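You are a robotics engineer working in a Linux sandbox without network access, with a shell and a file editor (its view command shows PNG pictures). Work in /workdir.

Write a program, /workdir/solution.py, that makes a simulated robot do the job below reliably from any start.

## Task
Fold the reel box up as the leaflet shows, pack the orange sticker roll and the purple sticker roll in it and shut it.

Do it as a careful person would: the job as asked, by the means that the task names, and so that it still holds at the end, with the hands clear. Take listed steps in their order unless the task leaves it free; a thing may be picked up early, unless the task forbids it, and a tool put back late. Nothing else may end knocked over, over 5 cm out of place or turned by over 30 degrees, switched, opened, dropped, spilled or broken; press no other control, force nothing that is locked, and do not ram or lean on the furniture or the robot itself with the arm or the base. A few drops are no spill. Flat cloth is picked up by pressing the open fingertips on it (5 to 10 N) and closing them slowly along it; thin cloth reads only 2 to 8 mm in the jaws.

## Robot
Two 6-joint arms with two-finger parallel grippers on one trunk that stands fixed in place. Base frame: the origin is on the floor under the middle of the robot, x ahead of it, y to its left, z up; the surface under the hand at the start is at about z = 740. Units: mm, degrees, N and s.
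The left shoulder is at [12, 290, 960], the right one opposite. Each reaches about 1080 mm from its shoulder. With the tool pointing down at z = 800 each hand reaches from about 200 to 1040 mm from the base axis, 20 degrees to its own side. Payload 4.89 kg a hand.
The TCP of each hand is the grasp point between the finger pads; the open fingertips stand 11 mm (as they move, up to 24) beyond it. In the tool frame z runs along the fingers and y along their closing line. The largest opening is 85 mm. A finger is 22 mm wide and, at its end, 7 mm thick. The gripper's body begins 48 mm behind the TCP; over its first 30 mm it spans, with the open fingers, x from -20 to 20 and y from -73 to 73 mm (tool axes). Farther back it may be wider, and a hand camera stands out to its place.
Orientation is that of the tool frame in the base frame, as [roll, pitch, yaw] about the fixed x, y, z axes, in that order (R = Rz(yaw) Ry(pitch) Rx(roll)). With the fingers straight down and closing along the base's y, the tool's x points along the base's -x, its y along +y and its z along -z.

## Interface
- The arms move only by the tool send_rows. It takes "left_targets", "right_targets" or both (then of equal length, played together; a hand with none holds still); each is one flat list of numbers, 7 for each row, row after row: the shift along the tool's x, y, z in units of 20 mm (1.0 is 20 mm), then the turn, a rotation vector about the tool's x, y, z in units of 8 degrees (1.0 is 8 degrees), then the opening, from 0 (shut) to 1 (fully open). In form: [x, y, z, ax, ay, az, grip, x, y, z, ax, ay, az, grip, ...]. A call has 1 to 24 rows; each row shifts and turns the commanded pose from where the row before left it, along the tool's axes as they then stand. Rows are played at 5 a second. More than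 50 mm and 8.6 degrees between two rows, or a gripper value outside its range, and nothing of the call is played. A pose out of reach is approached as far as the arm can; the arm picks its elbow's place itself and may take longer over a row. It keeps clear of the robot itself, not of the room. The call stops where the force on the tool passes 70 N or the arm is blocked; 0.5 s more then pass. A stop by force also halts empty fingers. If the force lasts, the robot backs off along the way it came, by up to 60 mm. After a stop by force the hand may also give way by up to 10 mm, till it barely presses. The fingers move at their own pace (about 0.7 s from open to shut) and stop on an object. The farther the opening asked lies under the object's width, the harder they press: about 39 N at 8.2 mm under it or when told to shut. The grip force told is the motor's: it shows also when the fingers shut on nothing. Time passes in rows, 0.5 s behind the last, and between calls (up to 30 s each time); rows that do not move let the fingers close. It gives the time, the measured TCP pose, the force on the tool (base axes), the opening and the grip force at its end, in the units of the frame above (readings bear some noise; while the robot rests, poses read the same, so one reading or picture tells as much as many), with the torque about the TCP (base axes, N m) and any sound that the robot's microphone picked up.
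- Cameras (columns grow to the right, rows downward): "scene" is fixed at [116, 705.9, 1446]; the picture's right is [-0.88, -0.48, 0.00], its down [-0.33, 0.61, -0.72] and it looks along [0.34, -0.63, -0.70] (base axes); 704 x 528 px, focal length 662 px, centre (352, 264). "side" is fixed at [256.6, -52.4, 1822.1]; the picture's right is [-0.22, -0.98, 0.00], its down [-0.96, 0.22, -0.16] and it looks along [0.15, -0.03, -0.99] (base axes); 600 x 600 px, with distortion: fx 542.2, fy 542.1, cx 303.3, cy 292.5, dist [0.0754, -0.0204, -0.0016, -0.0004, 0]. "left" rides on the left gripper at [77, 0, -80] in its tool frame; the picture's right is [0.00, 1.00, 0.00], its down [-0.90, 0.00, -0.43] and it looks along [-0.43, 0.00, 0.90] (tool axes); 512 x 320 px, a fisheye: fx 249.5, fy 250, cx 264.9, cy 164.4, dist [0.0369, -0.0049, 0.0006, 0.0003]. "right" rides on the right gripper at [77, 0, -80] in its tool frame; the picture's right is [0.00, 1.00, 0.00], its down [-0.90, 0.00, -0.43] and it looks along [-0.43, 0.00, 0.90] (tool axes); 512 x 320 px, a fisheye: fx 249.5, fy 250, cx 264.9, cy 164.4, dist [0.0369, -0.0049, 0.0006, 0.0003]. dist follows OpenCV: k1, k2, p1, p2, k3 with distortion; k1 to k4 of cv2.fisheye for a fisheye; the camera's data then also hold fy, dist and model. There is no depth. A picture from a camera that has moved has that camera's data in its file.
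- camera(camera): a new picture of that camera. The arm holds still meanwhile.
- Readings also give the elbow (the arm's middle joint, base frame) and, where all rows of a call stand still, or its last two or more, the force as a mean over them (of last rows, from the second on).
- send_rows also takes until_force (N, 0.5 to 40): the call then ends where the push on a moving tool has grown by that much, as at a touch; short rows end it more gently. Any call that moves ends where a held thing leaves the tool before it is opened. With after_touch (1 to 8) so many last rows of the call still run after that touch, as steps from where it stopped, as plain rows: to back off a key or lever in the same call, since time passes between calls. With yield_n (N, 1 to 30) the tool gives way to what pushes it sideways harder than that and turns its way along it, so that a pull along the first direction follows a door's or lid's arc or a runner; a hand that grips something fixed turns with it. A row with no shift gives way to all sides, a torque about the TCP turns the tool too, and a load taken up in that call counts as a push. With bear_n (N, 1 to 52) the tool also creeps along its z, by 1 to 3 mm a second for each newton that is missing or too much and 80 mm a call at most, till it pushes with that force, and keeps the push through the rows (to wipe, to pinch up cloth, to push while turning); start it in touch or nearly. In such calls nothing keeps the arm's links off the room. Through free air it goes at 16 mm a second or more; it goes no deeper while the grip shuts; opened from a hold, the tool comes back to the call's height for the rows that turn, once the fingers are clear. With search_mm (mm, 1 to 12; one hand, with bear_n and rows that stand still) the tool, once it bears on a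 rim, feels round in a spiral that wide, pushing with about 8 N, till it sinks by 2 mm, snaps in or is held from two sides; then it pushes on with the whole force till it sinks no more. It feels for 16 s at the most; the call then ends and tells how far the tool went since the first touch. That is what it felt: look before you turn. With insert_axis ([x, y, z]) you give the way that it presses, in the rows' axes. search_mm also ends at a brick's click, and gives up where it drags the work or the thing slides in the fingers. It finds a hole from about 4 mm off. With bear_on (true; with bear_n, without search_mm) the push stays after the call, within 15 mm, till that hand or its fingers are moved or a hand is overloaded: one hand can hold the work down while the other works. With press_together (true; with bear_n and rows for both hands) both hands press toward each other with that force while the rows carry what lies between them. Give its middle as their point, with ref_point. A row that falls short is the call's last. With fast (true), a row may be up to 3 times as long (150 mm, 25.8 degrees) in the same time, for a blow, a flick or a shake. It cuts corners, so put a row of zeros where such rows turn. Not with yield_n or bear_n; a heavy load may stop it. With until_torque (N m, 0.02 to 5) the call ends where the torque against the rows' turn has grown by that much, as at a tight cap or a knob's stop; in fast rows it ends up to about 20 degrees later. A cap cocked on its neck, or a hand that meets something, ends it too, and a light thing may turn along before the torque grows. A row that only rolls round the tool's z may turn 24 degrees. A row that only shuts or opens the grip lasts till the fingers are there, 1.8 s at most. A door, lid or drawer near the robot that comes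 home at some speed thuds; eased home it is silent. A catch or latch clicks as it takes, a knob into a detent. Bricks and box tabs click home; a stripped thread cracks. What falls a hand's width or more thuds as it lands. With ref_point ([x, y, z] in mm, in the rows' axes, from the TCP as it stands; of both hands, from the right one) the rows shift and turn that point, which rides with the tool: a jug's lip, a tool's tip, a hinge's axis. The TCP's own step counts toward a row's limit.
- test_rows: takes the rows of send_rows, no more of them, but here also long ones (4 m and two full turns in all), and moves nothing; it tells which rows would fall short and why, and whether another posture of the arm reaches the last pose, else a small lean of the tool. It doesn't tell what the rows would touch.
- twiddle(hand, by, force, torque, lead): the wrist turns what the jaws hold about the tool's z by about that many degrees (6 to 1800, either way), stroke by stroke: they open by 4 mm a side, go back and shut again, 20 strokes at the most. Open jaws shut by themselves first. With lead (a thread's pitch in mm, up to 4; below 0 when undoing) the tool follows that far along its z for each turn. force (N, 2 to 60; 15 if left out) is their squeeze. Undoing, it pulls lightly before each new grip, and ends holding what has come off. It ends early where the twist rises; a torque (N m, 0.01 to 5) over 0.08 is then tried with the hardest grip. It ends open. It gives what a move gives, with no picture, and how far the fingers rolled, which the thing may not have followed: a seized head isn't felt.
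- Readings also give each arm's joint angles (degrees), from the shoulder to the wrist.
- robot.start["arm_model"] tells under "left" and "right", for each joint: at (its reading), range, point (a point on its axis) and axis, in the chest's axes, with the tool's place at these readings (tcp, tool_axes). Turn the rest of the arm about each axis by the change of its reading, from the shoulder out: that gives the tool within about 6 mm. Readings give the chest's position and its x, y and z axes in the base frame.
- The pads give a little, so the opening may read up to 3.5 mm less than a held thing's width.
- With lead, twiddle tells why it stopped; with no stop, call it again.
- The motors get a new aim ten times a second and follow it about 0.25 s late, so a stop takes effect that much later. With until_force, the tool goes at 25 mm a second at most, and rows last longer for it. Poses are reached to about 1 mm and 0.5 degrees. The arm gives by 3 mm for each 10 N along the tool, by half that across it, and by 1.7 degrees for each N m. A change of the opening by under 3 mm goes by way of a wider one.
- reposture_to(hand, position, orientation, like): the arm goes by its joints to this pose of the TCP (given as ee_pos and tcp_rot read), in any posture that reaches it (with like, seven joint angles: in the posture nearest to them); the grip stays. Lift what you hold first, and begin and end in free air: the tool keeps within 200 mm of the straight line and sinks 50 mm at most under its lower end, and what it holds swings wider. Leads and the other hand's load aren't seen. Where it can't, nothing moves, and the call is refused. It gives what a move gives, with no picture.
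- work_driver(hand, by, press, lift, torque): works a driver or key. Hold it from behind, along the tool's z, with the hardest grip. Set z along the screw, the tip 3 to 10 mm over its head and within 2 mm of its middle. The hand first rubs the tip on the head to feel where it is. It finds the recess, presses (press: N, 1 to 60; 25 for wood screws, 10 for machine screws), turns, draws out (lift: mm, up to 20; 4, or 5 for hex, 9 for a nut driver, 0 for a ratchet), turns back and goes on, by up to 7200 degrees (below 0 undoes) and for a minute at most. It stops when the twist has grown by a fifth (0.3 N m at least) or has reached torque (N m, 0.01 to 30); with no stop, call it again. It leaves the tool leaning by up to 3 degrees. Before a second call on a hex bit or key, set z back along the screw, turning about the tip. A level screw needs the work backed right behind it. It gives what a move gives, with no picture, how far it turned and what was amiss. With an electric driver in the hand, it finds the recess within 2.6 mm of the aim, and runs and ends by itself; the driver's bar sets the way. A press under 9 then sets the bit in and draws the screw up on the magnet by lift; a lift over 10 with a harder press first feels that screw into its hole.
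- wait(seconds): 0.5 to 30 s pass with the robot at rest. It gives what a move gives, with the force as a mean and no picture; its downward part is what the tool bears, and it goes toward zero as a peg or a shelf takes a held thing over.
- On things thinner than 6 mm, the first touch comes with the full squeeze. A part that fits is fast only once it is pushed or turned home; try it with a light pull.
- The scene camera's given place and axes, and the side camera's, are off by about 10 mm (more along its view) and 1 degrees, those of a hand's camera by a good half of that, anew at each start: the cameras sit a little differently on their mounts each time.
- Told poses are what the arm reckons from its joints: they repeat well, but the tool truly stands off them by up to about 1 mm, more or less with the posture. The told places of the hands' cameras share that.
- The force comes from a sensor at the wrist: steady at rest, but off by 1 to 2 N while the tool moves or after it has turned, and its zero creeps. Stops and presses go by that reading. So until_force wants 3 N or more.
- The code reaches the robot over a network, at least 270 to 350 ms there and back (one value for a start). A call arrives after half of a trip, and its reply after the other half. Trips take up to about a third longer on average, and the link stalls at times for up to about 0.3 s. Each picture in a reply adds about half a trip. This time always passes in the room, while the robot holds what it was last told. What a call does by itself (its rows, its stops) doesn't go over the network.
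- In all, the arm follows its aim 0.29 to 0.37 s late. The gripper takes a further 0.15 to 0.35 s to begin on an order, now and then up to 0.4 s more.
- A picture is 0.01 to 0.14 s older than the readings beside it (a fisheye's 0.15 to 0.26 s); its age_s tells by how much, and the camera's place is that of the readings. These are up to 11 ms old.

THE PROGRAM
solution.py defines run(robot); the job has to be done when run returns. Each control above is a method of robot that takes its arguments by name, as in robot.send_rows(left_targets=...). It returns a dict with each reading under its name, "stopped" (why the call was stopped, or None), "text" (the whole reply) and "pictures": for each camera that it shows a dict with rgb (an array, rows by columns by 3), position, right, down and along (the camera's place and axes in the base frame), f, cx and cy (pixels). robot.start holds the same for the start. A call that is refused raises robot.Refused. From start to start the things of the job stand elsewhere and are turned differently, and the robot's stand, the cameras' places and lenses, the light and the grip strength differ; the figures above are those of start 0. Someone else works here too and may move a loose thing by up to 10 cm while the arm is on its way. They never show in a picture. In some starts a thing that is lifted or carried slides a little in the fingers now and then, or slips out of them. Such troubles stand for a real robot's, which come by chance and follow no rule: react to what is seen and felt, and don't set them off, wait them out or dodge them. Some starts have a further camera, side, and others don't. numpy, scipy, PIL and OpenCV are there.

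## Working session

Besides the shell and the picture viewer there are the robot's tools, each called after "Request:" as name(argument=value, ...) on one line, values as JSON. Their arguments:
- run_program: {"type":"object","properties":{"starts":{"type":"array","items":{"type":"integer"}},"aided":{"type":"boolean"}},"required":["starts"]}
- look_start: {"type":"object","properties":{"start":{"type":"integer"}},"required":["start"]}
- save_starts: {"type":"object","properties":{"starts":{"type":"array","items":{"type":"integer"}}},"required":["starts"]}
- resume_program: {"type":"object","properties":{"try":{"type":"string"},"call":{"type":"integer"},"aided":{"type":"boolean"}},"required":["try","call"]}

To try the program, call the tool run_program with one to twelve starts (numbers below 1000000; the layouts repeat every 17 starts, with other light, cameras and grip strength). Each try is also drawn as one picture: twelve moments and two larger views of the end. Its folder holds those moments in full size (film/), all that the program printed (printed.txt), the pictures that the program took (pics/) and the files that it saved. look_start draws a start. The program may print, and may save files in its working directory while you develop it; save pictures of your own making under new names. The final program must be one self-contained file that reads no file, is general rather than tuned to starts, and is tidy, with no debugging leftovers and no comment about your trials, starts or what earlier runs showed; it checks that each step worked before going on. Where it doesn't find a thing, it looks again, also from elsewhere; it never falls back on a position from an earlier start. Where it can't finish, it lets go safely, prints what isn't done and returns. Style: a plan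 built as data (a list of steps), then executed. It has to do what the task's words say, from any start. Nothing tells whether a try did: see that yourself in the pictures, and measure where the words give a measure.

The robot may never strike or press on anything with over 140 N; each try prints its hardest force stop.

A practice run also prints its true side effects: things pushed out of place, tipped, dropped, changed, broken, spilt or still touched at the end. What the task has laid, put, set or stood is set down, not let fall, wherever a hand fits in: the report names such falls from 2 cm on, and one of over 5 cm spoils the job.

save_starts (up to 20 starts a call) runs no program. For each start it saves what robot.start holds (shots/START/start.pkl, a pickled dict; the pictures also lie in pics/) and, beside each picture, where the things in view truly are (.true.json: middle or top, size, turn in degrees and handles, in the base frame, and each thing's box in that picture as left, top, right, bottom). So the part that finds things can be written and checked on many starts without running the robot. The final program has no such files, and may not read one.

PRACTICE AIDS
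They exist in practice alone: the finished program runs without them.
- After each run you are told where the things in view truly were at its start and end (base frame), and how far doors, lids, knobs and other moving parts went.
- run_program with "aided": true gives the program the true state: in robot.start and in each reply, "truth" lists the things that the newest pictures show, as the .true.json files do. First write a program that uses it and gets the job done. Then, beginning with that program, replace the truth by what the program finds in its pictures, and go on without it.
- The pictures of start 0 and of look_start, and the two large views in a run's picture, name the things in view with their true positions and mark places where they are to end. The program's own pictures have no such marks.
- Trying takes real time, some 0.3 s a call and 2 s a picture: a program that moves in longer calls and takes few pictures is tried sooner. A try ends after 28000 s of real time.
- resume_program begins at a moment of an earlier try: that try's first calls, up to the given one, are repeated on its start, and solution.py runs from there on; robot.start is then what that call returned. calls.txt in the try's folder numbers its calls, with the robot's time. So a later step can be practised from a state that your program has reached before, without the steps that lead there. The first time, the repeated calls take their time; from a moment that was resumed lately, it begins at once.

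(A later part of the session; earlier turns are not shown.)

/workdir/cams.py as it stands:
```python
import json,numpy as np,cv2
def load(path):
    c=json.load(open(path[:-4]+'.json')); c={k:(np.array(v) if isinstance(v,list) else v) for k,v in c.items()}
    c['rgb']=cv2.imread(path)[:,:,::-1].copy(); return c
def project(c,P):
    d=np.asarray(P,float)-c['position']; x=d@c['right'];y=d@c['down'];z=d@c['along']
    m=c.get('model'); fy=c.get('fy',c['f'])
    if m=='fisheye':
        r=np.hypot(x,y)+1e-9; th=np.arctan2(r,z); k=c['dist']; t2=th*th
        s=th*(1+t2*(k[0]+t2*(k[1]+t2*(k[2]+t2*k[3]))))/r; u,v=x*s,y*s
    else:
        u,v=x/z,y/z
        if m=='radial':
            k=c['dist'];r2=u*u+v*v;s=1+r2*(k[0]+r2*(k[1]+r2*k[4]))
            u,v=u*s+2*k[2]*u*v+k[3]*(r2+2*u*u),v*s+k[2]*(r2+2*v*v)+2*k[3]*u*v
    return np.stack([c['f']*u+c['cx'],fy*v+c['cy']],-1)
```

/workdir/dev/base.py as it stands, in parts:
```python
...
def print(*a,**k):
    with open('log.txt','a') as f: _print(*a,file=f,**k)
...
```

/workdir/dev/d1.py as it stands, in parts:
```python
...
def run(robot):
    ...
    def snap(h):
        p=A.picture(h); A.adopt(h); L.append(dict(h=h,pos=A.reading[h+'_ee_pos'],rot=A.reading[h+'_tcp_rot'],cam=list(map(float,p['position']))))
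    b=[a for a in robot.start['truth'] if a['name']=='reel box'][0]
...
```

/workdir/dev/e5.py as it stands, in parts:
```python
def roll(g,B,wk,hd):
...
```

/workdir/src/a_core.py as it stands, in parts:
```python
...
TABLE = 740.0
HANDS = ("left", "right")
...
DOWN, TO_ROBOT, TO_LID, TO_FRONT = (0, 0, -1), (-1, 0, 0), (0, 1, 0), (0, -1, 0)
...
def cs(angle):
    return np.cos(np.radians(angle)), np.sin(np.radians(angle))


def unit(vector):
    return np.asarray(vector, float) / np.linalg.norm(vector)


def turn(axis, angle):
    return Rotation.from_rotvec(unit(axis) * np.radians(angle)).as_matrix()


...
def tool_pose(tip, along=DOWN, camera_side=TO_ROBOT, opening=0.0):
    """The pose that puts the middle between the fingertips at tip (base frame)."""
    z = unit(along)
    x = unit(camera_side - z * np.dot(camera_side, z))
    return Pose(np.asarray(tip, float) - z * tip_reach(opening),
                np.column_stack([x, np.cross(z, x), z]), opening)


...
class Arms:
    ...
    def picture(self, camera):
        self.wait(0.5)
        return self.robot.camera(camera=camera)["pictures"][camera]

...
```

View /tmp/m.png

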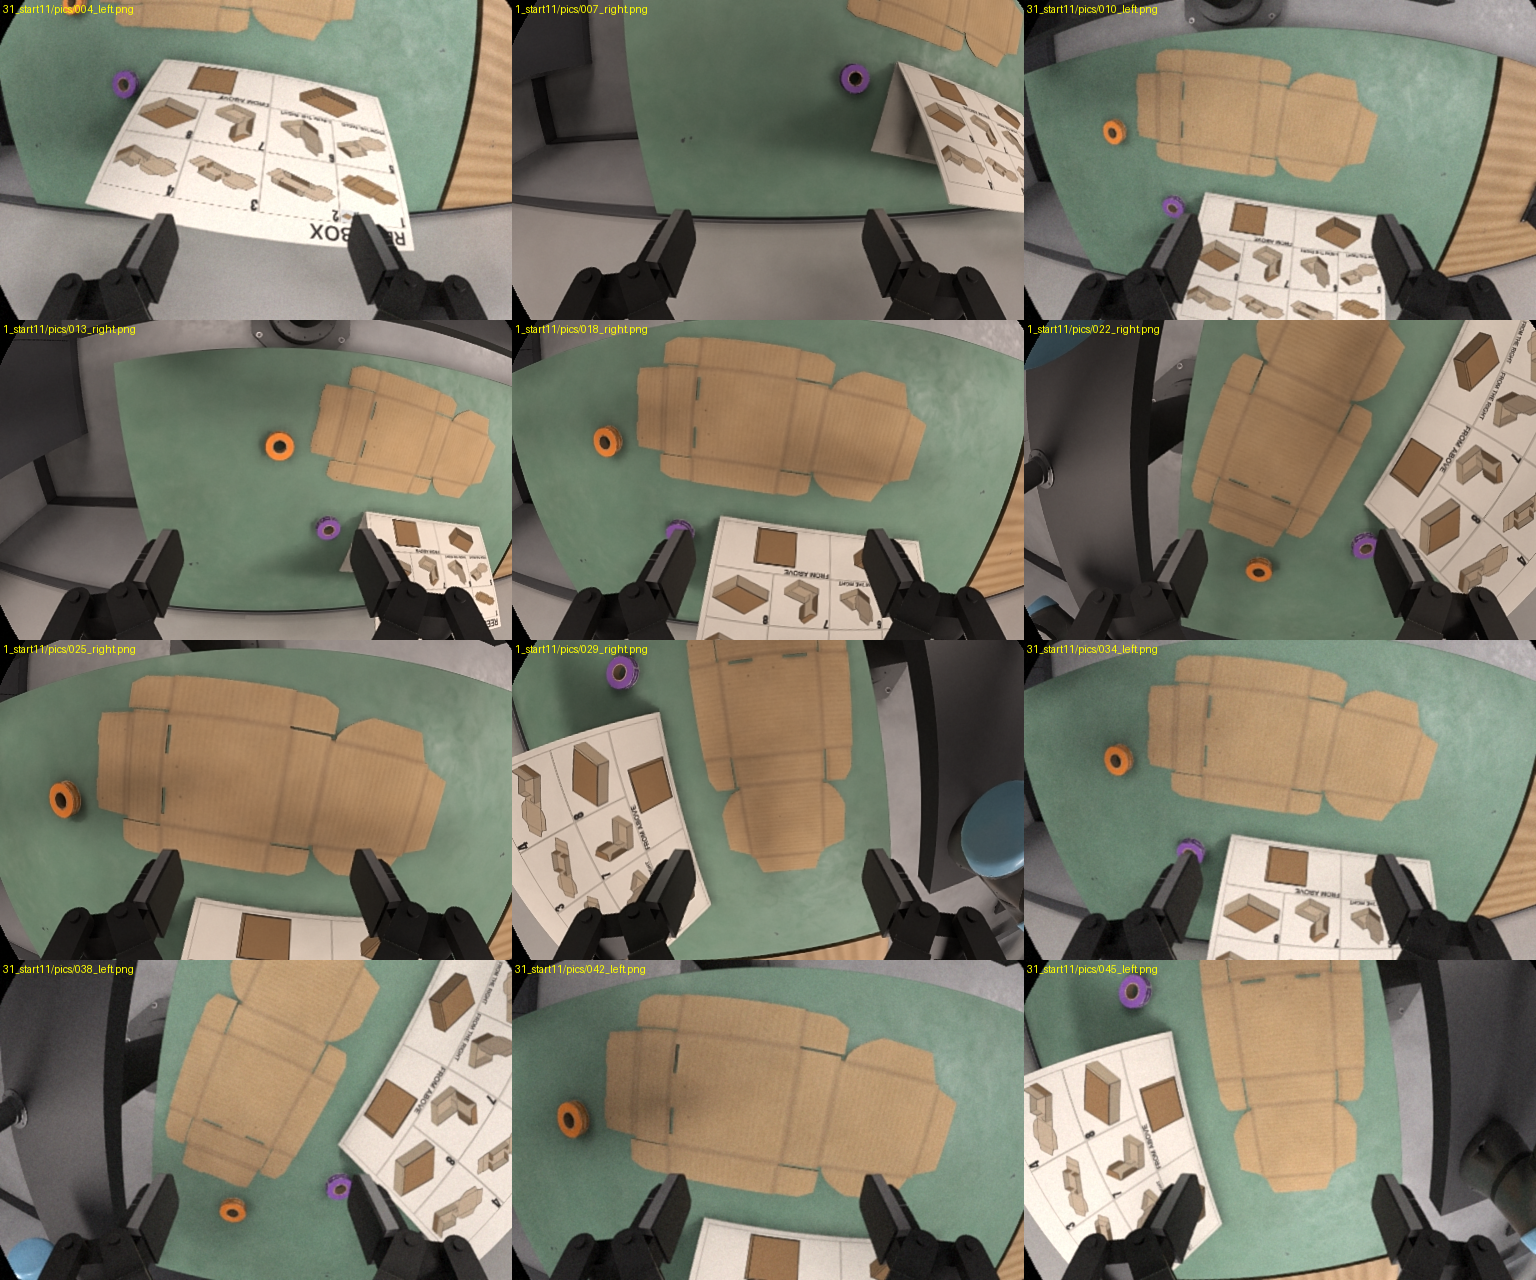

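Request:
run_program(starts=[0,4,6], aided=true)

```text
start 0: the program ran to its end; ended at 59 s after 37 calls; force stops 0; side effects: none; picture: runs/032_start0/film.png
truly, at the start (base frame, mm): reel box middle [329.0, 63.0, 741.0], turned -17.0 degrees; sticker roll middle [436.0, -152.0, 750.0], turned -94.0 degrees; reel box inside top [329.0, 65.0, 743.0], turned -17.0 degrees; sticker roll middle [472.0, -287.0, 750.0], turned -150.0 degrees; leaflet middle [707.0, 197.0, 873.0], turned -108.0 degrees; reel box right back ear middle [452.0, 134.0, 741.0], turned to 0.0 degrees (shut 90.0, open 0.0); reel box right side middle [423.0, 35.0, 741.0], turned to -0.0 degrees (shut 90.0, open 0.0); reel box right lid wing middle [471.0, 234.0, 741.0], turned to 0.0 degrees (shut 90.0, open 0.0); reel box back wall middle [358.0, 162.0, 741.0], turned to -0.0 degrees (shut 90.0, open 0.0); reel box right front ear middle [393.0, -65.0, 741.0], turned to -0.0 degrees (shut 90.0, open 0.0); reel box lid middle [386.0, 256.0, 741.0], turned to 0.0 degrees (shut 90.0, open 0.0); reel box front wall middle [299.0, -36.0, 741.0], turned to -0.0 degrees (shut 90.0, open 0.0); reel box lid flap middle [413.0, 346.0, 741.0], turned to 0.0 degrees (shut 90.0, open 0.0); reel box left back ear middle [264.0, 190.0, 741.0], turned to 0.0 degrees (shut 90.0, open 0.0); reel box wall top middle [292.0, -62.0, 741.0], turned to -0.0 degrees (shut 90.0, open 0.0); reel box left lid wing middle [303.0, 284.0, 741.0], turned to 0.0 degrees (shut 90.0, open 0.0)
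truly, at the end (base frame, mm): reel box middle [329.0, 63.0, 741.0], turned -17.0 degrees; sticker roll middle [436.0, -152.0, 750.0], turned -94.0 degrees; reel box inside top [329.0, 65.0, 743.0], turned -17.0 degrees; sticker roll middle [472.0, -287.0, 750.0], turned -150.0 degrees; reel box back wall middle [358.0, 162.0, 741.0], turned to -0.0 degrees (shut 90.0, open 0.0); reel box right back ear middle [452.0, 134.0, 741.0], turned to 0.0 degrees (shut 90.0, open 0.0); reel box left back ear middle [264.0, 190.0, 741.0], turned to 0.0 degrees (shut 90.0, open 0.0); reel box right side middle [423.0, 35.0, 741.0], turned to -0.0 degrees (shut 90.0, open 0.0); reel box left side middle [235.0, 91.0, 741.0], turned to -0.0 degrees (shut 90.0, open 0.0); reel box lid middle [386.0, 256.0, 741.0], turned to 0.0 degrees (shut 90.0, open 0.0); reel box front wall middle [299.0, -36.0, 741.0], turned to -0.0 degrees (shut 90.0, open 0.0); reel box right lid wing middle [471.0, 234.0, 741.0], turned to 0.0 degrees (shut 90.0, open 0.0); reel box left lid wing middle [303.0, 284.0, 741.0], turned to 0.0 degrees (shut 90.0, open 0.0); reel box wall top middle [292.0, -62.0, 741.0], turned to -0.0 degrees (shut 90.0, open 0.0); reel box right front ear middle [393.0, -65.0, 741.0], turned to -0.0 degrees (shut 90.0, open 0.0); reel box left front ear middle [205.0, -9.0, 741.0], turned to -0.0 degrees (shut 90.0, open 0.0)
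truly, parts that move: reel box right back ear turns from 90 (shut) to 0 (open) degrees: 0 at the start, 0 to 0 on the way, 0 at the end; reel box right side turns from 90 (shut) to 0 (open) degrees: -0 at the start, -0 to -0 on the way, -0 at the end; reel box right lid wing turns from 90 (shut) to 0 (open) degrees: 0 at the start, 0 to 0 on the way, 0 at the end; reel box back wall turns from 90 (shut) to 0 (open) degrees: -0 at the start, -0 to -0 on the way, -0 at the end; reel box right front ear turns from 90 (shut) to 0 (open) degrees: -0 at the start, -0 to -0 on the way, -0 at the end; reel box lid turns from 90 (shut) to 0 (open) degrees: 0 at the start, 0 to 0 on the way, 0 at the end; reel box front wall turns from 90 (shut) to 0 (open) degrees: -0 at the start, -0 to -0 on the way, -0 at the end; reel box lid flap turns from 90 (shut) to 0 (open) degrees: 0 at the start, 0 to 0 on the way, 0 at the end

start 4: the program crashed; ended at 22 s after 15 calls; force stops 0; side effects: none; picture: runs/032_start4/film.png
truly, at the start (base frame, mm): reel box middle [730.0, 169.0, 741.0], turned -62.0 degrees; sticker roll middle [498.0, -54.0, 750.0], turned 141.0 degrees; reel box inside top [731.0, 170.0, 743.0], turned -62.0 degrees; sticker roll middle [636.0, -109.0, 750.0], turned 105.0 degrees; reel box left side middle [683.0, 256.0, 741.0], turned to -0.0 degrees (shut 90.0, open 0.0); reel box left front ear middle [591.0, 205.0, 741.0], turned to -0.0 degrees (shut 90.0, open 0.0); reel box left back ear middle [773.0, 304.0, 741.0], turned to 0.0 degrees (shut 90.0, open 0.0); reel box front wall middle [639.0, 120.0, 741.0], turned to -0.0 degrees (shut 90.0, open 0.0); reel box wall top middle [615.0, 107.0, 741.0], turned to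 -0.0 degrees (shut 90.0, open 0.0); reel box inner wall middle [591.0, 94.0, 741.0], turned to 0.0 degrees (shut 90.0, open 0.0); reel box back wall middle [821.0, 218.0, 741.0], turned to -0.0 degrees (shut 90.0, open 0.0); reel box left lid wing middle [868.0, 344.0, 741.0], turned to 0.0 degrees (shut 90.0, open 0.0); reel box right side middle [777.0, 83.0, 741.0], turned to -0.0 degrees (shut 90.0, open 0.0); reel box right front ear middle [684.0, 33.0, 741.0], turned to -0.0 degrees (shut 90.0, open 0.0); reel box lid middle [907.0, 265.0, 741.0], turned to 0.0 degrees (shut 90.0, open 0.0); reel box right back ear middle [867.0, 132.0, 741.0], turned to 0.0 degrees (shut 90.0, open 0.0)
truly, at the end (base frame, mm): reel box middle [730.0, 169.0, 741.0], turned -62.0 degrees; sticker roll middle [498.0, -54.0, 750.0], turned 141.0 degrees; reel box inside top [731.0, 170.0, 743.0], turned -62.0 degrees; sticker roll middle [636.0, -109.0, 750.0], turned 105.0 degrees; reel box front wall middle [639.0, 120.0, 741.0], turned to -0.0 degrees (shut 90.0, open 0.0); reel box right side middle [777.0, 83.0, 741.0], turned to -0.0 degrees (shut 90.0, open 0.0); reel box wall top middle [615.0, 107.0, 741.0], turned to -0.0 degrees (shut 90.0, open 0.0); reel box right front ear middle [684.0, 33.0, 741.0], turned to -0.0 degrees (shut 90.0, open 0.0); reel box left side middle [683.0, 256.0, 741.0], turned to -0.0 degrees (shut 90.0, open 0.0); reel box inner wall middle [591.0, 94.0, 741.0], turned to 0.0 degrees (shut 90.0, open 0.0); reel box left front ear middle [591.0, 205.0, 741.0], turned to -0.0 degrees (shut 90.0, open 0.0); reel box back wall middle [821.0, 218.0, 741.0], turned to -0.0 degrees (shut 90.0, open 0.0); reel box right back ear middle [867.0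, 132.0, 741.0], turned to 0.0 degrees (shut 90.0, open 0.0); reel box left back ear middle [773.0, 304.0, 741.0], turned to 0.0 degrees (shut 90.0, open 0.0); leaflet middle [980.0, -30.0, 873.0], turned -131.0 degrees; reel box lid middle [907.0, 265.0, 741.0], turned to 0.0 degrees (shut 90.0, open 0.0)
truly, parts that move: reel box left side turns from 90 (shut) to 0 (open) degrees: -0 at the start, -0 to -0 on the way, -0 at the end; reel box left front ear turns from 90 (shut) to 0 (open) degrees: -0 at the start, -0 to -0 on the way, -0 at the end; reel box left back ear turns from 90 (shut) to 0 (open) degrees: 0 at the start, 0 to 0 on the way, 0 at the end; reel box front wall turns from 90 (shut) to 0 (open) degrees: -0 at the start, -0 to -0 on the way, -0 at the end; reel box wall top turns from 90 (shut) to 0 (open) degrees: -0 at the start, -0 to -0 on the way, -0 at the end; reel box inner wall turns from 90 (shut) to 0 (open) degrees: 0 at the start, 0 to 0 on the way, 0 at the end; reel box back wall turns from 90 (shut) to 0 (open) degrees: -0 at the start, -0 to -0 on the way, -0 at the end; reel box left lid wing turns from 90 (shut) to 0 (open) degrees: 0 at the start, 0 to 0 on the way, 0 at the end
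Traceback (most recent call last):
  File "solution.py", line 154, in run
    A.travel({h:[tool_pose(c+[0,0,ht],z,X,FULL)]}); snap(h)
    ~~~~~~~~^^^^^^^^^^^^^^^^^^^^^^^^^^^^^^^^^^^^^^
  File "solution.py", line 132, in travel
    raise Trouble("a hand cannot reach its place")
<run_path>.Trouble: a hand cannot reach its place

start 6: the program ran to its end; ended at 60 s after 37 calls; force stops 0; side effects: none; picture: runs/032_start6/film.png
truly, at the start (base frame, mm): reel box middle [727.0, 91.0, 741.0], turned -169.0 degrees; sticker roll middle [533.0, 25.0, 750.0], turned 76.0 degrees; reel box inside top [727.0, 90.0, 743.0], turned -169.0 degrees; sticker roll middle [595.0, -106.0, 750.0], turned 57.0 degrees; reel box inner wall middle [698.0, 246.0, 741.0], turned to 0.0 degrees (shut 90.0, open 0.0); reel box wall top middle [703.0, 220.0, 741.0], turned to -0.0 degrees (shut 90.0, open 0.0); reel box lid flap middle [781.0, -198.0, 741.0], turned to 0.0 degrees (shut 90.0, open 0.0); reel box front wall middle [708.0, 193.0, 741.0], turned to -0.0 degrees (shut 90.0, open 0.0); reel box right lid wing middle [678.0, -126.0, 741.0], turned to 0.0 degrees (shut 90.0, open 0.0); reel box right front ear middle [611.0, 177.0, 741.0], turned to -0.0 degrees (shut 90.0, open 0.0); reel box left front ear middle [804.0, 213.0, 741.0], turned to -0.0 degrees (shut 90.0, open 0.0); reel box lid middle [764.0, -106.0, 741.0], turned to 0.0 degrees (shut 90.0, open 0.0); reel box right back ear middle [650.0, -28.0, 741.0], turned to 0.0 degrees (shut 90.0, open 0.0); reel box left lid wing middle [851.0, -93.0, 741.0], turned to 0.0 degrees (shut 90.0, open 0.0); reel box right side middle [630.0, 73.0, 741.0], turned to -0.0 degrees (shut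 90.0, open 0.0); reel box left side middle [823.0, 110.0, 741.0], turned to -0.0 degrees (shut 90.0, open 0.0)
truly, at the end (base frame, mm): reel box middle [727.0, 91.0, 741.0], turned -169.0 degrees; sticker roll middle [533.0, 25.0, 750.0], turned 76.0 degrees; reel box inside top [727.0, 90.0, 743.0], turned -169.0 degrees; sticker roll middle [595.0, -106.0, 750.0], turned 57.0 degrees; reel box back wall middle [746.0, -10.0, 741.0], turned to -0.0 degrees (shut 90.0, open 0.0); reel box left back ear middle [842.0, 9.0, 741.0], turned to 0.0 degrees (shut 90.0, open 0.0); reel box right back ear middle [650.0, -28.0, 741.0], turned to 0.0 degrees (shut 90.0, open 0.0); reel box left side middle [823.0, 110.0, 741.0], turned to -0.0 degrees (shut 90.0, open 0.0); reel box right side middle [630.0, 73.0, 741.0], turned to -0.0 degrees (shut 90.0, open 0.0); reel box lid middle [764.0, -106.0, 741.0], turned to 0.0 degrees (shut 90.0, open 0.0); reel box front wall middle [708.0, 193.0, 741.0], turned to -0.0 degrees (shut 90.0, open 0.0); reel box left lid wing middle [851.0, -93.0, 741.0], turned to 0.0 degrees (shut 90.0, open 0.0); reel box right lid wing middle [678.0, -126.0, 741.0], turned to 0.0 degrees (shut 90.0, open 0.0); reel box wall top middle [703.0, 220.0, 741.0], turned to -0.0 degrees (shut 90.0, open 0.0); reel box left front ear middle [804.0, 213.0, 741.0], turned to -0.0 degrees (shut 90.0, open 0.0); reel box right front ear middle [611.0, 177.0, 741.0], turned to -0.0 degrees (shut 90.0, open 0.0)
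truly, parts that move: reel box inner wall turns from 90 (shut) to 0 (open) degrees: 0 at the start, 0 to 0 on the way, 0 at the end; reel box wall top turns from 90 (shut) to 0 (open) degrees: -0 at the start, -0 to -0 on the way, -0 at the end; reel box lid flap turns from 90 (shut) to 0 (open) degrees: 0 at the start, 0 to 0 on the way, 0 at the end; reel box front wall turns from 90 (shut) to 0 (open) degrees: -0 at the start, -0 to -0 on the way, -0 at the end; reel box right lid wing turns from 90 (shut) to 0 (open) degrees: 0 at the start, 0 to 0 on the way, 0 at the end; reel box right front ear turns from 90 (shut) to 0 (open) degrees: -0 at the start, -0 to -0 on the way, -0 at the end; reel box left front ear turns from 90 (shut) to 0 (open) degrees: -0 at the start, -0 to -0 on the way, -0 at the end; reel box lid turns from 90 (shut) to 0 (open) degrees: 0 at the start, 0 to 0 on the way, 0 at the end
```

Request:
save_starts(starts=[100,101,102,103,104,105,106,107,108,109,110,111,112,113,114,115,116,117,118,119])

```text
shots/100: start.pkl, pics/000_scene.true.json, pics/000_right.true.json, pics/000_left.true.json, pics/000_side.true.json
shots/101: start.pkl, pics/000_scene.true.json, pics/000_right.true.json, pics/000_left.true.json, pics/000_side.true.json
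shots/102: start.pkl, pics/000_scene.true.json, pics/000_right.true.json, pics/000_left.true.json, pics/000_side.true.json
shots/103: start.pkl, pics/000_scene.true.json, pics/000_right.true.json, pics/000_left.true.json, pics/000_side.true.json
shots/104: start.pkl, pics/000_scene.true.json, pics/000_right.true.json, pics/000_left.true.json, pics/000_side.true.json
shots/105: start.pkl, pics/000_scene.true.json, pics/000_right.true.json, pics/000_left.true.json, pics/000_side.true.json
shots/106: start.pkl, pics/000_scene.true.json, pics/000_right.true.json, pics/000_left.true.json, pics/000_side.true.json
shots/107: start.pkl, pics/000_scene.true.json, pics/000_right.true.json, pics/000_left.true.json, pics/000_side.true.json
shots/108: start.pkl, pics/000_scene.true.json, pics/000_right.true.json, pics/000_left.true.json, pics/000_side.true.json
shots/109: start.pkl, pics/000_scene.true.json, pics/000_right.true.json, pics/000_left.true.json, pics/000_side.true.json
shots/110: start.pkl, pics/000_scene.true.json, pics/000_right.true.json, pics/000_left.true.json, pics/000_side.true.json
shots/111: start.pkl, pics/000_scene.true.json, pics/000_right.true.json, pics/000_left.true.json, pics/000_side.true.json
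shots/112: start.pkl, pics/000_scene.true.json, pics/000_right.true.json, pics/000_left.true.json, pics/000_side.true.json
shots/113: start.pkl, pics/000_scene.true.json, pics/000_right.true.json, pics/000_left.true.json, pics/000_side.true.json
shots/114: start.pkl, pics/000_scene.true.json, pics/000_right.true.json, pics/000_left.true.json, pics/000_side.true.json
shots/115: start.pkl, pics/000_scene.true.json, pics/000_right.true.json, pics/000_left.true.json, pics/000_side.true.json
shots/116: start.pkl, pics/000_scene.true.json, pics/000_right.true.json, pics/000_left.true.json, pics/000_side.true.json
shots/117: start.pkl, pics/000_scene.true.json, pics/000_right.true.json, pics/000_left.true.json, pics/000_side.true.json
shots/118: start.pkl, pics/000_scene.true.json, pics/000_right.true.json, pics/000_left.true.json, pics/000_side.true.json
shots/119: start.pkl, pics/000_scene.true.json, pics/000_right.true.json, pics/000_left.true.json, pics/000_side.true.json
```

```bash
cd /workdir && cat > dev/data.py <<'E'
import json,glob,pickle,numpy as np,cv2
POSES=[(328.9,63.4,-16.5),(402.8,109.1,8.2),(644.5,142.9,30.1),(505.9,255.7,4.6),(729.9,169.2,-61.6),(696.3,158.1,-40.9),(726.9,91.3,-169.4),(437.36,63.66,8.79),(511.1,233,-12.1),(406,164.1,23),(392.3,135.1,26.5),(396.9,117.7,-9.5),(433,136.1,-18.3),(349.4,149.8,-12.2),(408.6,241.9,-14.2),(426.7,147.3,-7.9),(401.8,170.1,-24.6)]
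def things(s):
    T={}
    for f in glob.glob(f'/workdir/shots/{s}/pics/*.true.json'):
        for a in json.load(open(f))['things']: T[(a['name'],tuple(a.get('centre',a.get('top'))))]=a
    return list(T.values())
def load(path):
    c=json.load(open(path[:-4]+'.json')); c={k:(np.array(v) if isinstance(v,list) else v) for k,v in c.items()}
    c['rgb']=cv2.imread(path)[:,:,::-1].copy(); return c
E
python3 - <<'E'
import sys; sys.path.insert(0,'dev')
from data import *
from cams import project
import matplotlib
E
python3 - <<'E'
import sys; sys.path.insert(0,'dev')
from data import *
from cams import project
np.set_printoptions(precision=2,suppress=True,linewidth=200)
S={k:[] for k in ('card','table','orange','purple')}
for s in list(range(17))+list(range(100,120)):
    T=things(s); b=[a for a in T if a['name']=='reel box'][0]
    if s>=100: print(s,s%17,b['centre'],b['yaw'],POSES[s%17],len(glob.glob(f'shots/{s}/pics/*.png')))
    for h in ('left','right'):
        c=load(f'shots/{s}/pics/000_{h}.png'); im=cv2.GaussianBlur(c['rgb'],(0,0),1).astype(float)+4
        F=np.stack([np.log(im[...,0]/im[...,1]),np.log(im[...,2]/im[...,1]),im.max(-1)],-1)
        g=(F[...,0]<-.08)&(F[...,1]<.08)&(F[...,2]>40)
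        if g.sum()>2000: S['table'].append(np.median(F[g],0))
        a=np.radians(b['yaw']);R=np.array([[np.cos(a),-np.sin(a),0],[np.sin(a),np.cos(a),0],[0,0,1]])
        P=np.array([(x,y,0) for x in range(-60,61,10) for y in range(-150,260,10)])@R.T+b['centre']; uv=project(c,P).round().astype(int)
        ok=(uv[:,0]>20)&(uv[:,0]<490)&(uv[:,1]>0)&(uv[:,1]<200)
        if ok.sum()>30: S['card'].append(np.median(F[uv[ok,1],uv[ok,0]],0))
        for r in T:
            if r['name']=='sticker roll':
                P=np.array([(19*np.cos(t),19*np.sin(t),10) for t in np.arange(0,6.28,.2)])+r['centre']; uv=project(c,P).round().astype(int)
                ok=(uv[:,0]>20)&(uv[:,0]<490)&(uv[:,1]>0)&(uv[:,1]<200)
                if ok.all():
                    f=np.median(F[uv[:,1],uv[:,0]],0); S['orange' if f[1]<.1 else 'purple'].append(f)
for k,v in S.items(): print(k,len(v),'\n',np.percentile(v,[0,10,50,90,100],axis=0).T)
E
```

```text
100 15 [427.0, 147.0, 741.0] -8.0 (426.7, 147.3, -7.9) 4
101 16 [402.0, 170.0, 741.0] -25.0 (401.8, 170.1, -24.6) 4
102 0 [329.0, 63.0, 741.0] -17.0 (328.9, 63.4, -16.5) 4
103 1 [403.0, 109.0, 741.0] 8.0 (402.8, 109.1, 8.2) 4
104 2 [645.0, 143.0, 741.0] 30.0 (644.5, 142.9, 30.1) 4
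105 3 [506.0, 256.0, 741.0] 5.0 (505.9, 255.7, 4.6) 4
106 4 [730.0, 169.0, 741.0] -62.0 (729.9, 169.2, -61.6) 4
107 5 [696.0, 158.0, 741.0] -41.0 (696.3, 158.1, -40.9) 4
108 6 [727.0, 91.0, 741.0] -169.0 (726.9, 91.3, -169.4) 4
109 7 [437.0, 64.0, 741.0] 9.0 (437.36, 63.66, 8.79) 4
110 8 [511.0, 233.0, 741.0] -12.0 (511.1, 233, -12.1) 4
111 9 [406.0, 164.0, 741.0] 23.0 (406, 164.1, 23) 4
112 10 [392.0, 135.0, 741.0] 26.0 (392.3, 135.1, 26.5) 4
113 11 [397.0, 118.0, 741.0] -9.0 (396.9, 117.7, -9.5) 4
114 12 [433.0, 136.0, 741.0] -18.0 (433, 136.1, -18.3) 4
115 13 [349.0, 150.0, 741.0] -12.0 (349.4, 149.8, -12.2) 4
116 14 [408.0, 242.0, 741.0] -14.0 (408.6, 241.9, -14.2) 4
117 15 [427.0, 147.0, 741.0] -8.0 (426.7, 147.3, -7.9) 4
118 16 [402.0, 170.0, 741.0] -25.0 (401.8, 170.1, -24.6) 4
119 0 [329.0, 63.0, 741.0] -17.0 (328.9, 63.4, -16.5) 4
card 64 
 [[  0.02   0.12   0.16   0.21   0.29]
 [ -0.37  -0.34  -0.27  -0.24  -0.2 ]
 [122.   140.1  179.   200.7  259.  ]]
table 74 
 [[ -0.31  -0.26  -0.22  -0.16  -0.1 ]
 [ -0.23  -0.2   -0.13  -0.09  -0.03]
 [ 97.   103.6  138.   167.7  221.  ]]
orange 31 
 [[  0.09   0.15   0.44   0.51   0.56]
 [ -0.87  -0.74  -0.59  -0.3    0.06]
 [ 96.   108.5  173.5  226.5  251.  ]]
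purple 37 
 [[  0.12   0.23   0.34   0.42   0.45]
 [  0.13   0.32   0.51   0.63   0.66]
 [ 88.   101.5  134.   160.1  202.  ]]Traceback (most recent call last):
  File "<stdin>", line 4, in <module>
ModuleNotFoundError: No module named 'matplotlib'
```

```bash
cd /workdir && cat > src/b_box.py <<'E'


# -------------------------------------------------------------------------- box

Panel = namedtuple("Panel", "parent crease out outline")
HALF_CARD = 1.5
SIDE_X, EAR_Y, WING_X = 74.1, 75.7, 69.5
FRONT_Y, BACK_Y, LID_Y, FLAP_Y = -79.2, 79.0, 127.0, 275.0
WALL, LID, WING, FLAP = 48.0, FLAP_Y - LID_Y, 36.7, 39.0
WALL_TOP_Y = -75.7


def blank_panels():
    """The flat blank: each panel's parent, a point of its crease, its way out and its outline."""
    def whole(*half):
        return [*half, *((-x, y) for x, y in reversed(half))]

    panels = {
        "base": Panel(None, (0, 0), (0, 1), whole((SIDE_X, FRONT_Y), (SIDE_X, BACK_Y))),
        "front wall": Panel("base", (0, FRONT_Y), (0, -1), whole((74, FRONT_Y), (74, -127.2))),
        "wall top": Panel("front wall", (0, -127.2), (0, -1), whole((70, -127.2), (70, -134.1))),
        "inner wall": Panel("wall top", (0, -134.1), (0, -1), whole(
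            (70, -134.1), (67.4, -179.5), (56, -179.5), (55, -182.3), (25, -182.3), (24, -179.5))),
        "back wall": Panel("base", (0, BACK_Y), (0, 1), whole((74, BACK_Y), (74, LID_Y))),
        "lid": Panel("back wall", (0, LID_Y), (0, 1), whole((WING_X, LID_Y), (WING_X, FLAP_Y))),
        "flap": Panel("lid", (0, FLAP_Y), (0, 1), whole((64, FLAP_Y), (64, 296), (52, 314))),
    }
    halves = {
        "side": ("base", (SIDE_X, 0), (1, 0),
                 [(SIDE_X, -EAR_Y), (122.2, -EAR_Y), (122.2, EAR_Y), (SIDE_X, EAR_Y)]),
        "front ear": ("{} side", (98, -EAR_Y), (0, -1),
                      [(75.7, -EAR_Y), (120.5, -EAR_Y), (120.5, -119), (110, -135.7), (75.7, -135.7)]),
        "back ear": ("{} side", (98, EAR_Y), (0, 1),
                     [(75.7, EAR_Y), (120.5, EAR_Y), (120.5, 113), (110, 129.7), (75.7, 129.7)]),
        "wing": ("lid", (WING_X, 200), (1, 0),
                 [(WING_X, 133), (92, 145), (106.2, 176), (106.2, 252), (92, 267), (WING_X, 269)]),
    }
    for side, sign in (("far", 1), ("near", -1)):
        for name, (parent, *points, outline) in halves.items():
            crease, out, *outline = [(sign * x, y) for x, y in points + outline]
            panels[f"{side} {name}"] = Panel(parent.format(side), crease, out, outline)
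    return panels


def rim_samples(outline, spacing=6):
    """Points along an outline in the card's middle plane, and the way it runs at each."""
    corners = np.column_stack([outline, np.full(len(outline), HALF_CARD)])
    points, ways = [], []
    for start, end in zip(corners, np.roll(corners, -1, axis=0)):
        count = int(np.ceil(np.linalg.norm(end - start) / spacing))
        points += [start + (end - start) * k / count for k in range(count)]
        ways += [np.zeros(3)] + [unit(end - start)] * (count - 1)
    return np.array(points), np.array(ways)


PANELS = blank_panels()
RIMS = {name: rim_samples(panel.outline) for name, panel in PANELS.items()}
RIM_ENDS = np.cumsum([len(points) for points, _ in RIMS.values()])[:-1]


class Box:
    """Where the box lies (x, y, yaw) and how far each of its creases is folded."""

    def __init__(self, place, folds=None):
        self.place = np.array(place, float)
        self.folds = {**dict.fromkeys(PANELS, 0.0), **(folds or {})}
        self.mirror = 1 if cs(self.place[2])[0] >= 0 else -1
        self.origin = np.array([*self.place[:2], TABLE])
        self.axes = turn((0, 0, 1), self.place[2]) * (self.mirror, 1, 1)
        self.lid_hand, self.front_hand = HANDS[::self.mirror]

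    def at(self, place):
        return Box(place, self.folds)

    def folded(self, folds):
        return Box(self.place, {**self.folds, **folds})

    def point(self, local):
        return self.origin + np.asarray(local, float) @ self.axes.T

    def local(self, point):
        return (point - self.origin) @ self.axes

    def tool(self, tip, along=DOWN, camera_side=TO_ROBOT, opening=0.0):
        return tool_pose(self.point(tip), self.axes @ along, self.axes @ camera_side, opening)

    def rim(self):
        """The edge samples of all panels, their directions and their panels' normals."""
        frames, points, ways, normals = {None: (self.axes, self.origin)}, [], [], []
        for name, panel in PANELS.items():
            axes, origin = frames[panel.parent]
            if self.folds[name]:
                fold = turn((panel.out[1], -panel.out[0], 0), self.folds[name])
                crease = np.array([*panel.crease, HALF_CARD])
                axes, origin = axes @ fold, origin + axes @ (crease - fold @ crease)
            frames[name] = axes, origin
            points.append(origin + RIMS[name][0] @ axes.T)
            ways.append(RIMS[name][1] @ axes.T)
            normals.append(np.broadcast_to(axes[:, 2], ways[-1].shape))
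        return np.vstack(points), np.vstack(ways), np.vstack(normals)
E
cat > src/c_see.py <<'E'


# ----------------------------------------------------------------------- seeing

class Camera:
    """What is learnt about a hand's camera: its colour cast and how it sits on its mount."""

    def __init__(self):
        self.table_tint = None
        self.mount = np.zeros(6)


class View:
    """A picture of a hand's camera, with its pixels sorted by colour."""

    def __init__(self, picture, camera):
        self.camera, self.picture = camera, picture
        rgb = cv2.GaussianBlur(picture["rgb"].astype(np.float32), (0, 0), 0.8) + 4
        tint = np.log(rgb[..., ::2] / rgb[..., 1:2])
        lit = rgb.max(axis=2) > 38
        green = lit & (tint[..., 0] < -0.07) & (tint[..., 1] < 0.05)
        if green.mean() > 0.2 or camera.table_tint is None:
            camera.table_tint = np.median(tint[green], axis=0) if green.any() else np.zeros(2)
        red, blue = np.moveaxis(tint - camera.table_tint, 2, 0)
        self.table = lit & (red < 0.12) & (blue < 0.15)
        self.card = lit & (red > 0.26) & (blue < -0.02)
        self.rolls = {"orange": lit & (red > 0.55) & (blue < -0.36),
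                      "purple": lit & (red > 0.35) & (blue > 0.4)}
        self.evidence = self.card.astype(np.float32) - self.table
        self.warmth = rgb[..., 0] - rgb[..., 1] * np.float32(np.exp(camera.table_tint[0] + 0.19))

    def project(self, points):
        shot, mount = self.picture, self.camera.mount
        axes = np.column_stack([shot["right"], shot["down"], shot["along"]])
        seen = ((points - np.asarray(shot["position"])) @ axes - mount[:3]) \
            @ Rotation.from_rotvec(mount[3:], degrees=True).as_matrix()
        radius = np.hypot(seen[..., 0], seen[..., 1]) + 1e-9
        angle = np.minimum(np.arctan2(radius, seen[..., 2]), 1.6)
        scale = angle * np.polyval([*shot["dist"][::-1], 1], angle ** 2) / radius
        return seen[..., :2] * scale[..., None] * (shot["f"], shot["fy"]) + (shot["cx"], shot["cy"])

    def silhouette(self, rim_points):
        mask = np.zeros(self.card.shape, np.uint8)
        for outline in np.split(np.int32(self.project(rim_points) * 8), RIM_ENDS):
            cv2.fillPoly(mask, [outline], 1, shift=3)
        return mask

    def edges(self, box, reach):
        """Pair the box's outline against the table with edges seen within reach pixels.

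        Gives the samples' indices, the card faces they lie on, the outward directions,
        the pixels seen, and how many samples the picture speaks against.
        """
        points, ways, normals = box.rim()
        mask, centre = self.silhouette(points), self.project(points)
        across = (self.project(points + ways) - centre)[:, ::-1] * (1, -1)
        index = np.tile(np.flatnonzero(np.linalg.norm(across, axis=1) > 0.2), 2)
        out = across[index] / np.linalg.norm(across[index], axis=1)[:, None]
        out[len(index) // 2:] *= -1
        thickness = self.project(points + normals * HALF_CARD)[index] - centre[index]
        face = np.sign(np.sum(thickness * out, axis=1))[:, None]
        start = centre[index] + face * thickness

        def profile(image, steps):
            return sample(image, start[:, None] + out[:, None] * np.reshape(steps, (1, -1, 1)))

        outline = profile(mask.astype(np.float32), [1.8, 3, 5]).max(axis=1) < 0.3
        index, face, out, start = index[outline], face[outline], out[outline], start[outline]
        steps = np.arange(-reach - 4, reach + 5)
        kind, warmth = profile(self.evidence, steps), profile(self.warmth, steps)
        slope = warmth[:, 2:-4] - warmth[:, 4:-2]
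        valid = (kind[:, 1:-7] + kind[:, :-8] > 1) & (kind[:, 7:-1] + kind[:, 8:] < -1)
        best = np.argmax(valid * slope[:, 1:-1] / (1 + (steps[4:-4] / reach) ** 2), axis=1)
        before, peak, after = (slope[np.arange(len(best)), best + k] for k in range(3))
        found = valid[np.arange(len(best)), best] & (2 * peak > before + after)
        offset = best - reach + np.clip(
            (after - before) / np.maximum(4 * peak - 2 * before - 2 * after, 1e-3), -1, 1)
        against = (kind[:, reach] < -0.5) | (kind[:, -reach - 1] > 0.5)
        seen = start + out * offset[:, None]
        return index[found], face[found], out[found], seen[found], int(against.sum())


def sample(image, pixels):
    if not pixels.size:
        return np.zeros(pixels.shape[:-1])
    return cv2.remap(image, pixels.astype(np.float32), None, cv2.INTER_LINEAR)


def overlap(views, box):
    """Card pixels less table pixels within the box's silhouette."""
    points = box.rim()[0]
    return sum(np.vdot(view.silhouette(points), view.evidence) for view in views)


def climb(score, start, steps, rounds=4):
    """Pattern search for the highest score, with steps that halve."""
    best, top = np.array(start, float), score(start)
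    for step in np.outer(0.5 ** np.arange(rounds), steps):
        for _ in range(12):
            tries = best + np.vstack([np.diag(step), -np.diag(step)])
            scores = [score(values) for values in tries]
            if max(scores) <= top:
                break
            best, top = tries[np.argmax(scores)], max(scores)
    return best, top


def fit_edges(views, box, creases=(), cameras=(), reaches=(10, 5, 3), trust=20.0):
    """Fit the box's place, the given creases and the given cameras' mounts to the edges seen.

    Gives the box and the share of its outline that agrees with the pictures.
    """
    prior = np.concatenate([box.place, [box.folds[name] for name in creases],
                            np.zeros(6 * len(cameras))])
    spread = np.concatenate([[trust, trust, trust / 2], np.full(len(creases), 15),
                             np.tile([5, 5, 5, 0.6, 0.6, 0.6], len(cameras))])
    values = np.concatenate([prior[:3 + len(creases)], *(camera.mount for camera in cameras)])

    def apply(guess):
        for camera, mount in zip(cameras, guess[3 + len(creases):].reshape(-1, 6)):
            camera.mount = mount
        return box.at(guess[:3]).folded(dict(zip(creases, guess[3:])))

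    def misses(guess):
        points, _, normals = apply(guess).rim()
        return np.concatenate([
            np.sum((view.project(points[index] + face * normals[index] * HALF_CARD) - seen) * out, axis=1)
            for view, (index, face, out, seen, _) in zip(views, pairs)])

    def cost(guess):
        miss = misses(guess) / (reach / 4)
        return np.concatenate([np.sign(miss) * np.sqrt(np.log1p(miss ** 2)) / 2, (guess - prior) / spread])

    for reach in reaches:
        pairs = [view.edges(apply(values), reach) for view in views]
        values = least_squares(cost, values, x_scale=spread, max_nfev=25).x
    agreeing = np.sum(np.abs(misses(values)) < 1.6)
    return apply(values), agreeing / (agreeing + sum(pair[-1] for pair in pairs) + 5)
E
cat > /tmp/t1.py <<'E'
import sys,time; sys.path.insert(0,'/workdir/dev')
from data import *
exec(''.join(open(f'/workdir/src/{f}.py').read() for f in ('a_core','b_box','c_see')))
np.set_printoptions(precision=2,suppress=True,linewidth=200)
def views(d):
    C={h:Camera() for h in HANDS}
    return C,[View(load(f),C[f.split('_')[-1][:-4]]) for f in sorted(glob.glob(d+'/pics/*.png')) if '/000_' not in f]
if __name__=='__main__':
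  for d,s in (('031_start11',11),('032_start0',0),('032_start6',6)):
    C,V=views('/workdir/runs/'+d); t=time.time()
    b,q=fit_edges(V,Box(POSES[s]),cameras=list(C.values()),reaches=(14,10,6,3,3))
    print(s,b.place-POSES[s],q,[c.mount for c in C.values()],time.time()-t)
    for v in V[2:]:
        b2,q=fit_edges([v],b); print('   ',b2.place-b.place,round(q,2),end='')
    print()
E
python3 /tmp/t1.py
```

```text
11 [ 0.71  0.19 -0.07] 0.9963331587218439 [array([ 1.77,  0.68,  0.67,  0.29, -0.13,  0.05]), array([ 0.13,  2.55, -2.29,  0.4 , -0.26,  0.18])] 0.5870914459228516
    [ 0.13  0.04 -0.02] 0.98    [ 0.07 -0.74  0.09] 0.98    [-0.05  0.45  0.04] 0.97    [ 0.01  0.24 -0.15] 0.96    [0.17 0.32 0.11] 0.97    [0.13 0.41 0.03] 0.96    [-0.09 -0.34  0.04] 0.97    [ 0.   -0.17 -0.18] 0.96    [-0.07  0.04  0.12] 0.97    [-0.06 -0.13  0.  ] 0.97
0 [-0.5  -0.25 -0.19] 0.9837535014005602 [array([ 3.37, -4.07, -7.64, -0.11,  0.42, -0.51]), array([ 2.11,  1.87,  6.53, -0.16,  0.13,  0.19])] 0.6733334064483643
    [-0.16  0.08 -0.03] 0.97    [-0.07 -0.41  0.11] 0.98    [0.16 0.16 0.1 ] 0.97    [-0.51 -0.12 -0.06] 0.97    [0.05 0.32 0.12] 0.97    [-0.01  0.64  0.09] 0.96    [ 0.03 -0.24 -0.07] 0.97    [ 0.37 -0.06 -0.18] 0.97    [ 0.01  0.1  -0.02] 0.97    [ 0.09 -0.63 -0.05] 0.96
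6 [-0.18 -0.23  0.04] 0.986125385405961 [array([ 0.48,  3.75,  7.51,  0.25, -0.04,  0.2 ]), array([-4.06,  2.51, -6.08, -0.04,  1.01,  0.46])] 0.5884714126586914
    [0. 0. 0.] 0.0    [ 0.29 -0.51 -0.11] 0.97    [-0.07  0.14 -0.05] 0.97    [-0.01 -0.81 -0.06] 0.96    [ 0.1   0.2  -0.13] 0.97    [-0.32  0.35  0.08] 0.96    [-0.06 -0.04  0.04] 0.97    [ 0.29 -0.19  0.01] 0.96    [-0.07  0.1  -0.01] 0.97    [ 0.35 -0.03  0.21] 0.97
```

```bash
cd /workdir && cat > /tmp/t2.py <<'E'
exec(open('/tmp/t1.py').read().split("if __name__")[0])
S=3; Y,X=np.meshgrid(np.arange(-200,330,1/S),np.arange(-135,135,1/S)); acc=np.zeros(X.shape+(3,)); W=np.zeros(X.shape)
for d,s in (('031_start11',11),('032_start0',0),('032_start6',6)):
    C,V=views('/workdir/runs/'+d)
    b,q=fit_edges(V,Box(POSES[s]),cameras=list(C.values()),reaches=(14,10,6,3,3))
    for v in V[4:]:
        bb,q=fit_edges([v],b)
        for sg in (1,-1):
            P=bb.point(np.stack([sg*X,Y,np.full_like(X,2.)],-1)); uv=v.project(P).astype(np.float32)
            im=cv2.remap(v.picture['rgb'],uv,None,cv2.INTER_CUBIC).astype(float)
            ok=cv2.remap(cv2.erode(cv2.morphologyEx((v.card|v.table).astype(np.uint8),cv2.MORPH_CLOSE,np.ones((7,7))),np.ones((3,3))),uv,None,cv2.INTER_NEAREST)
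            w=ok*(300/np.linalg.norm(P-v.picture['position'],axis=-1))**6
            acc+=im/im[ok>0].mean()*w[...,None]; W+=w
im=np.clip(acc/(W[...,None]+1e-9)*130,0,255).astype(np.uint8)[:,:,::-1].copy()
im=np.clip((im.astype(float)-130)*1.8+130,0,255).astype(np.uint8)
for p in PANELS.values():
    o=np.array(p.outline,float); cv2.polylines(im,[np.int32(np.c_[(o[:,1]+200)*S,(o[:,0]+135)*S]*8)],True,(255,0,0),1,cv2.LINE_AA,3)
im=im[405+60:]; a=cv2.resize(im[:,:500],None,fx=2,fy=2); b=cv2.resize(im[:,830:],None,fx=2,fy=2)
cv2.imwrite('/tmp/m.png',np.vstack([np.pad(a,((0,0),(0,b.shape[1]-a.shape[1]),(0,0))),b]))
E
python3 /tmp/t2.py
```

```text
(no output)
```

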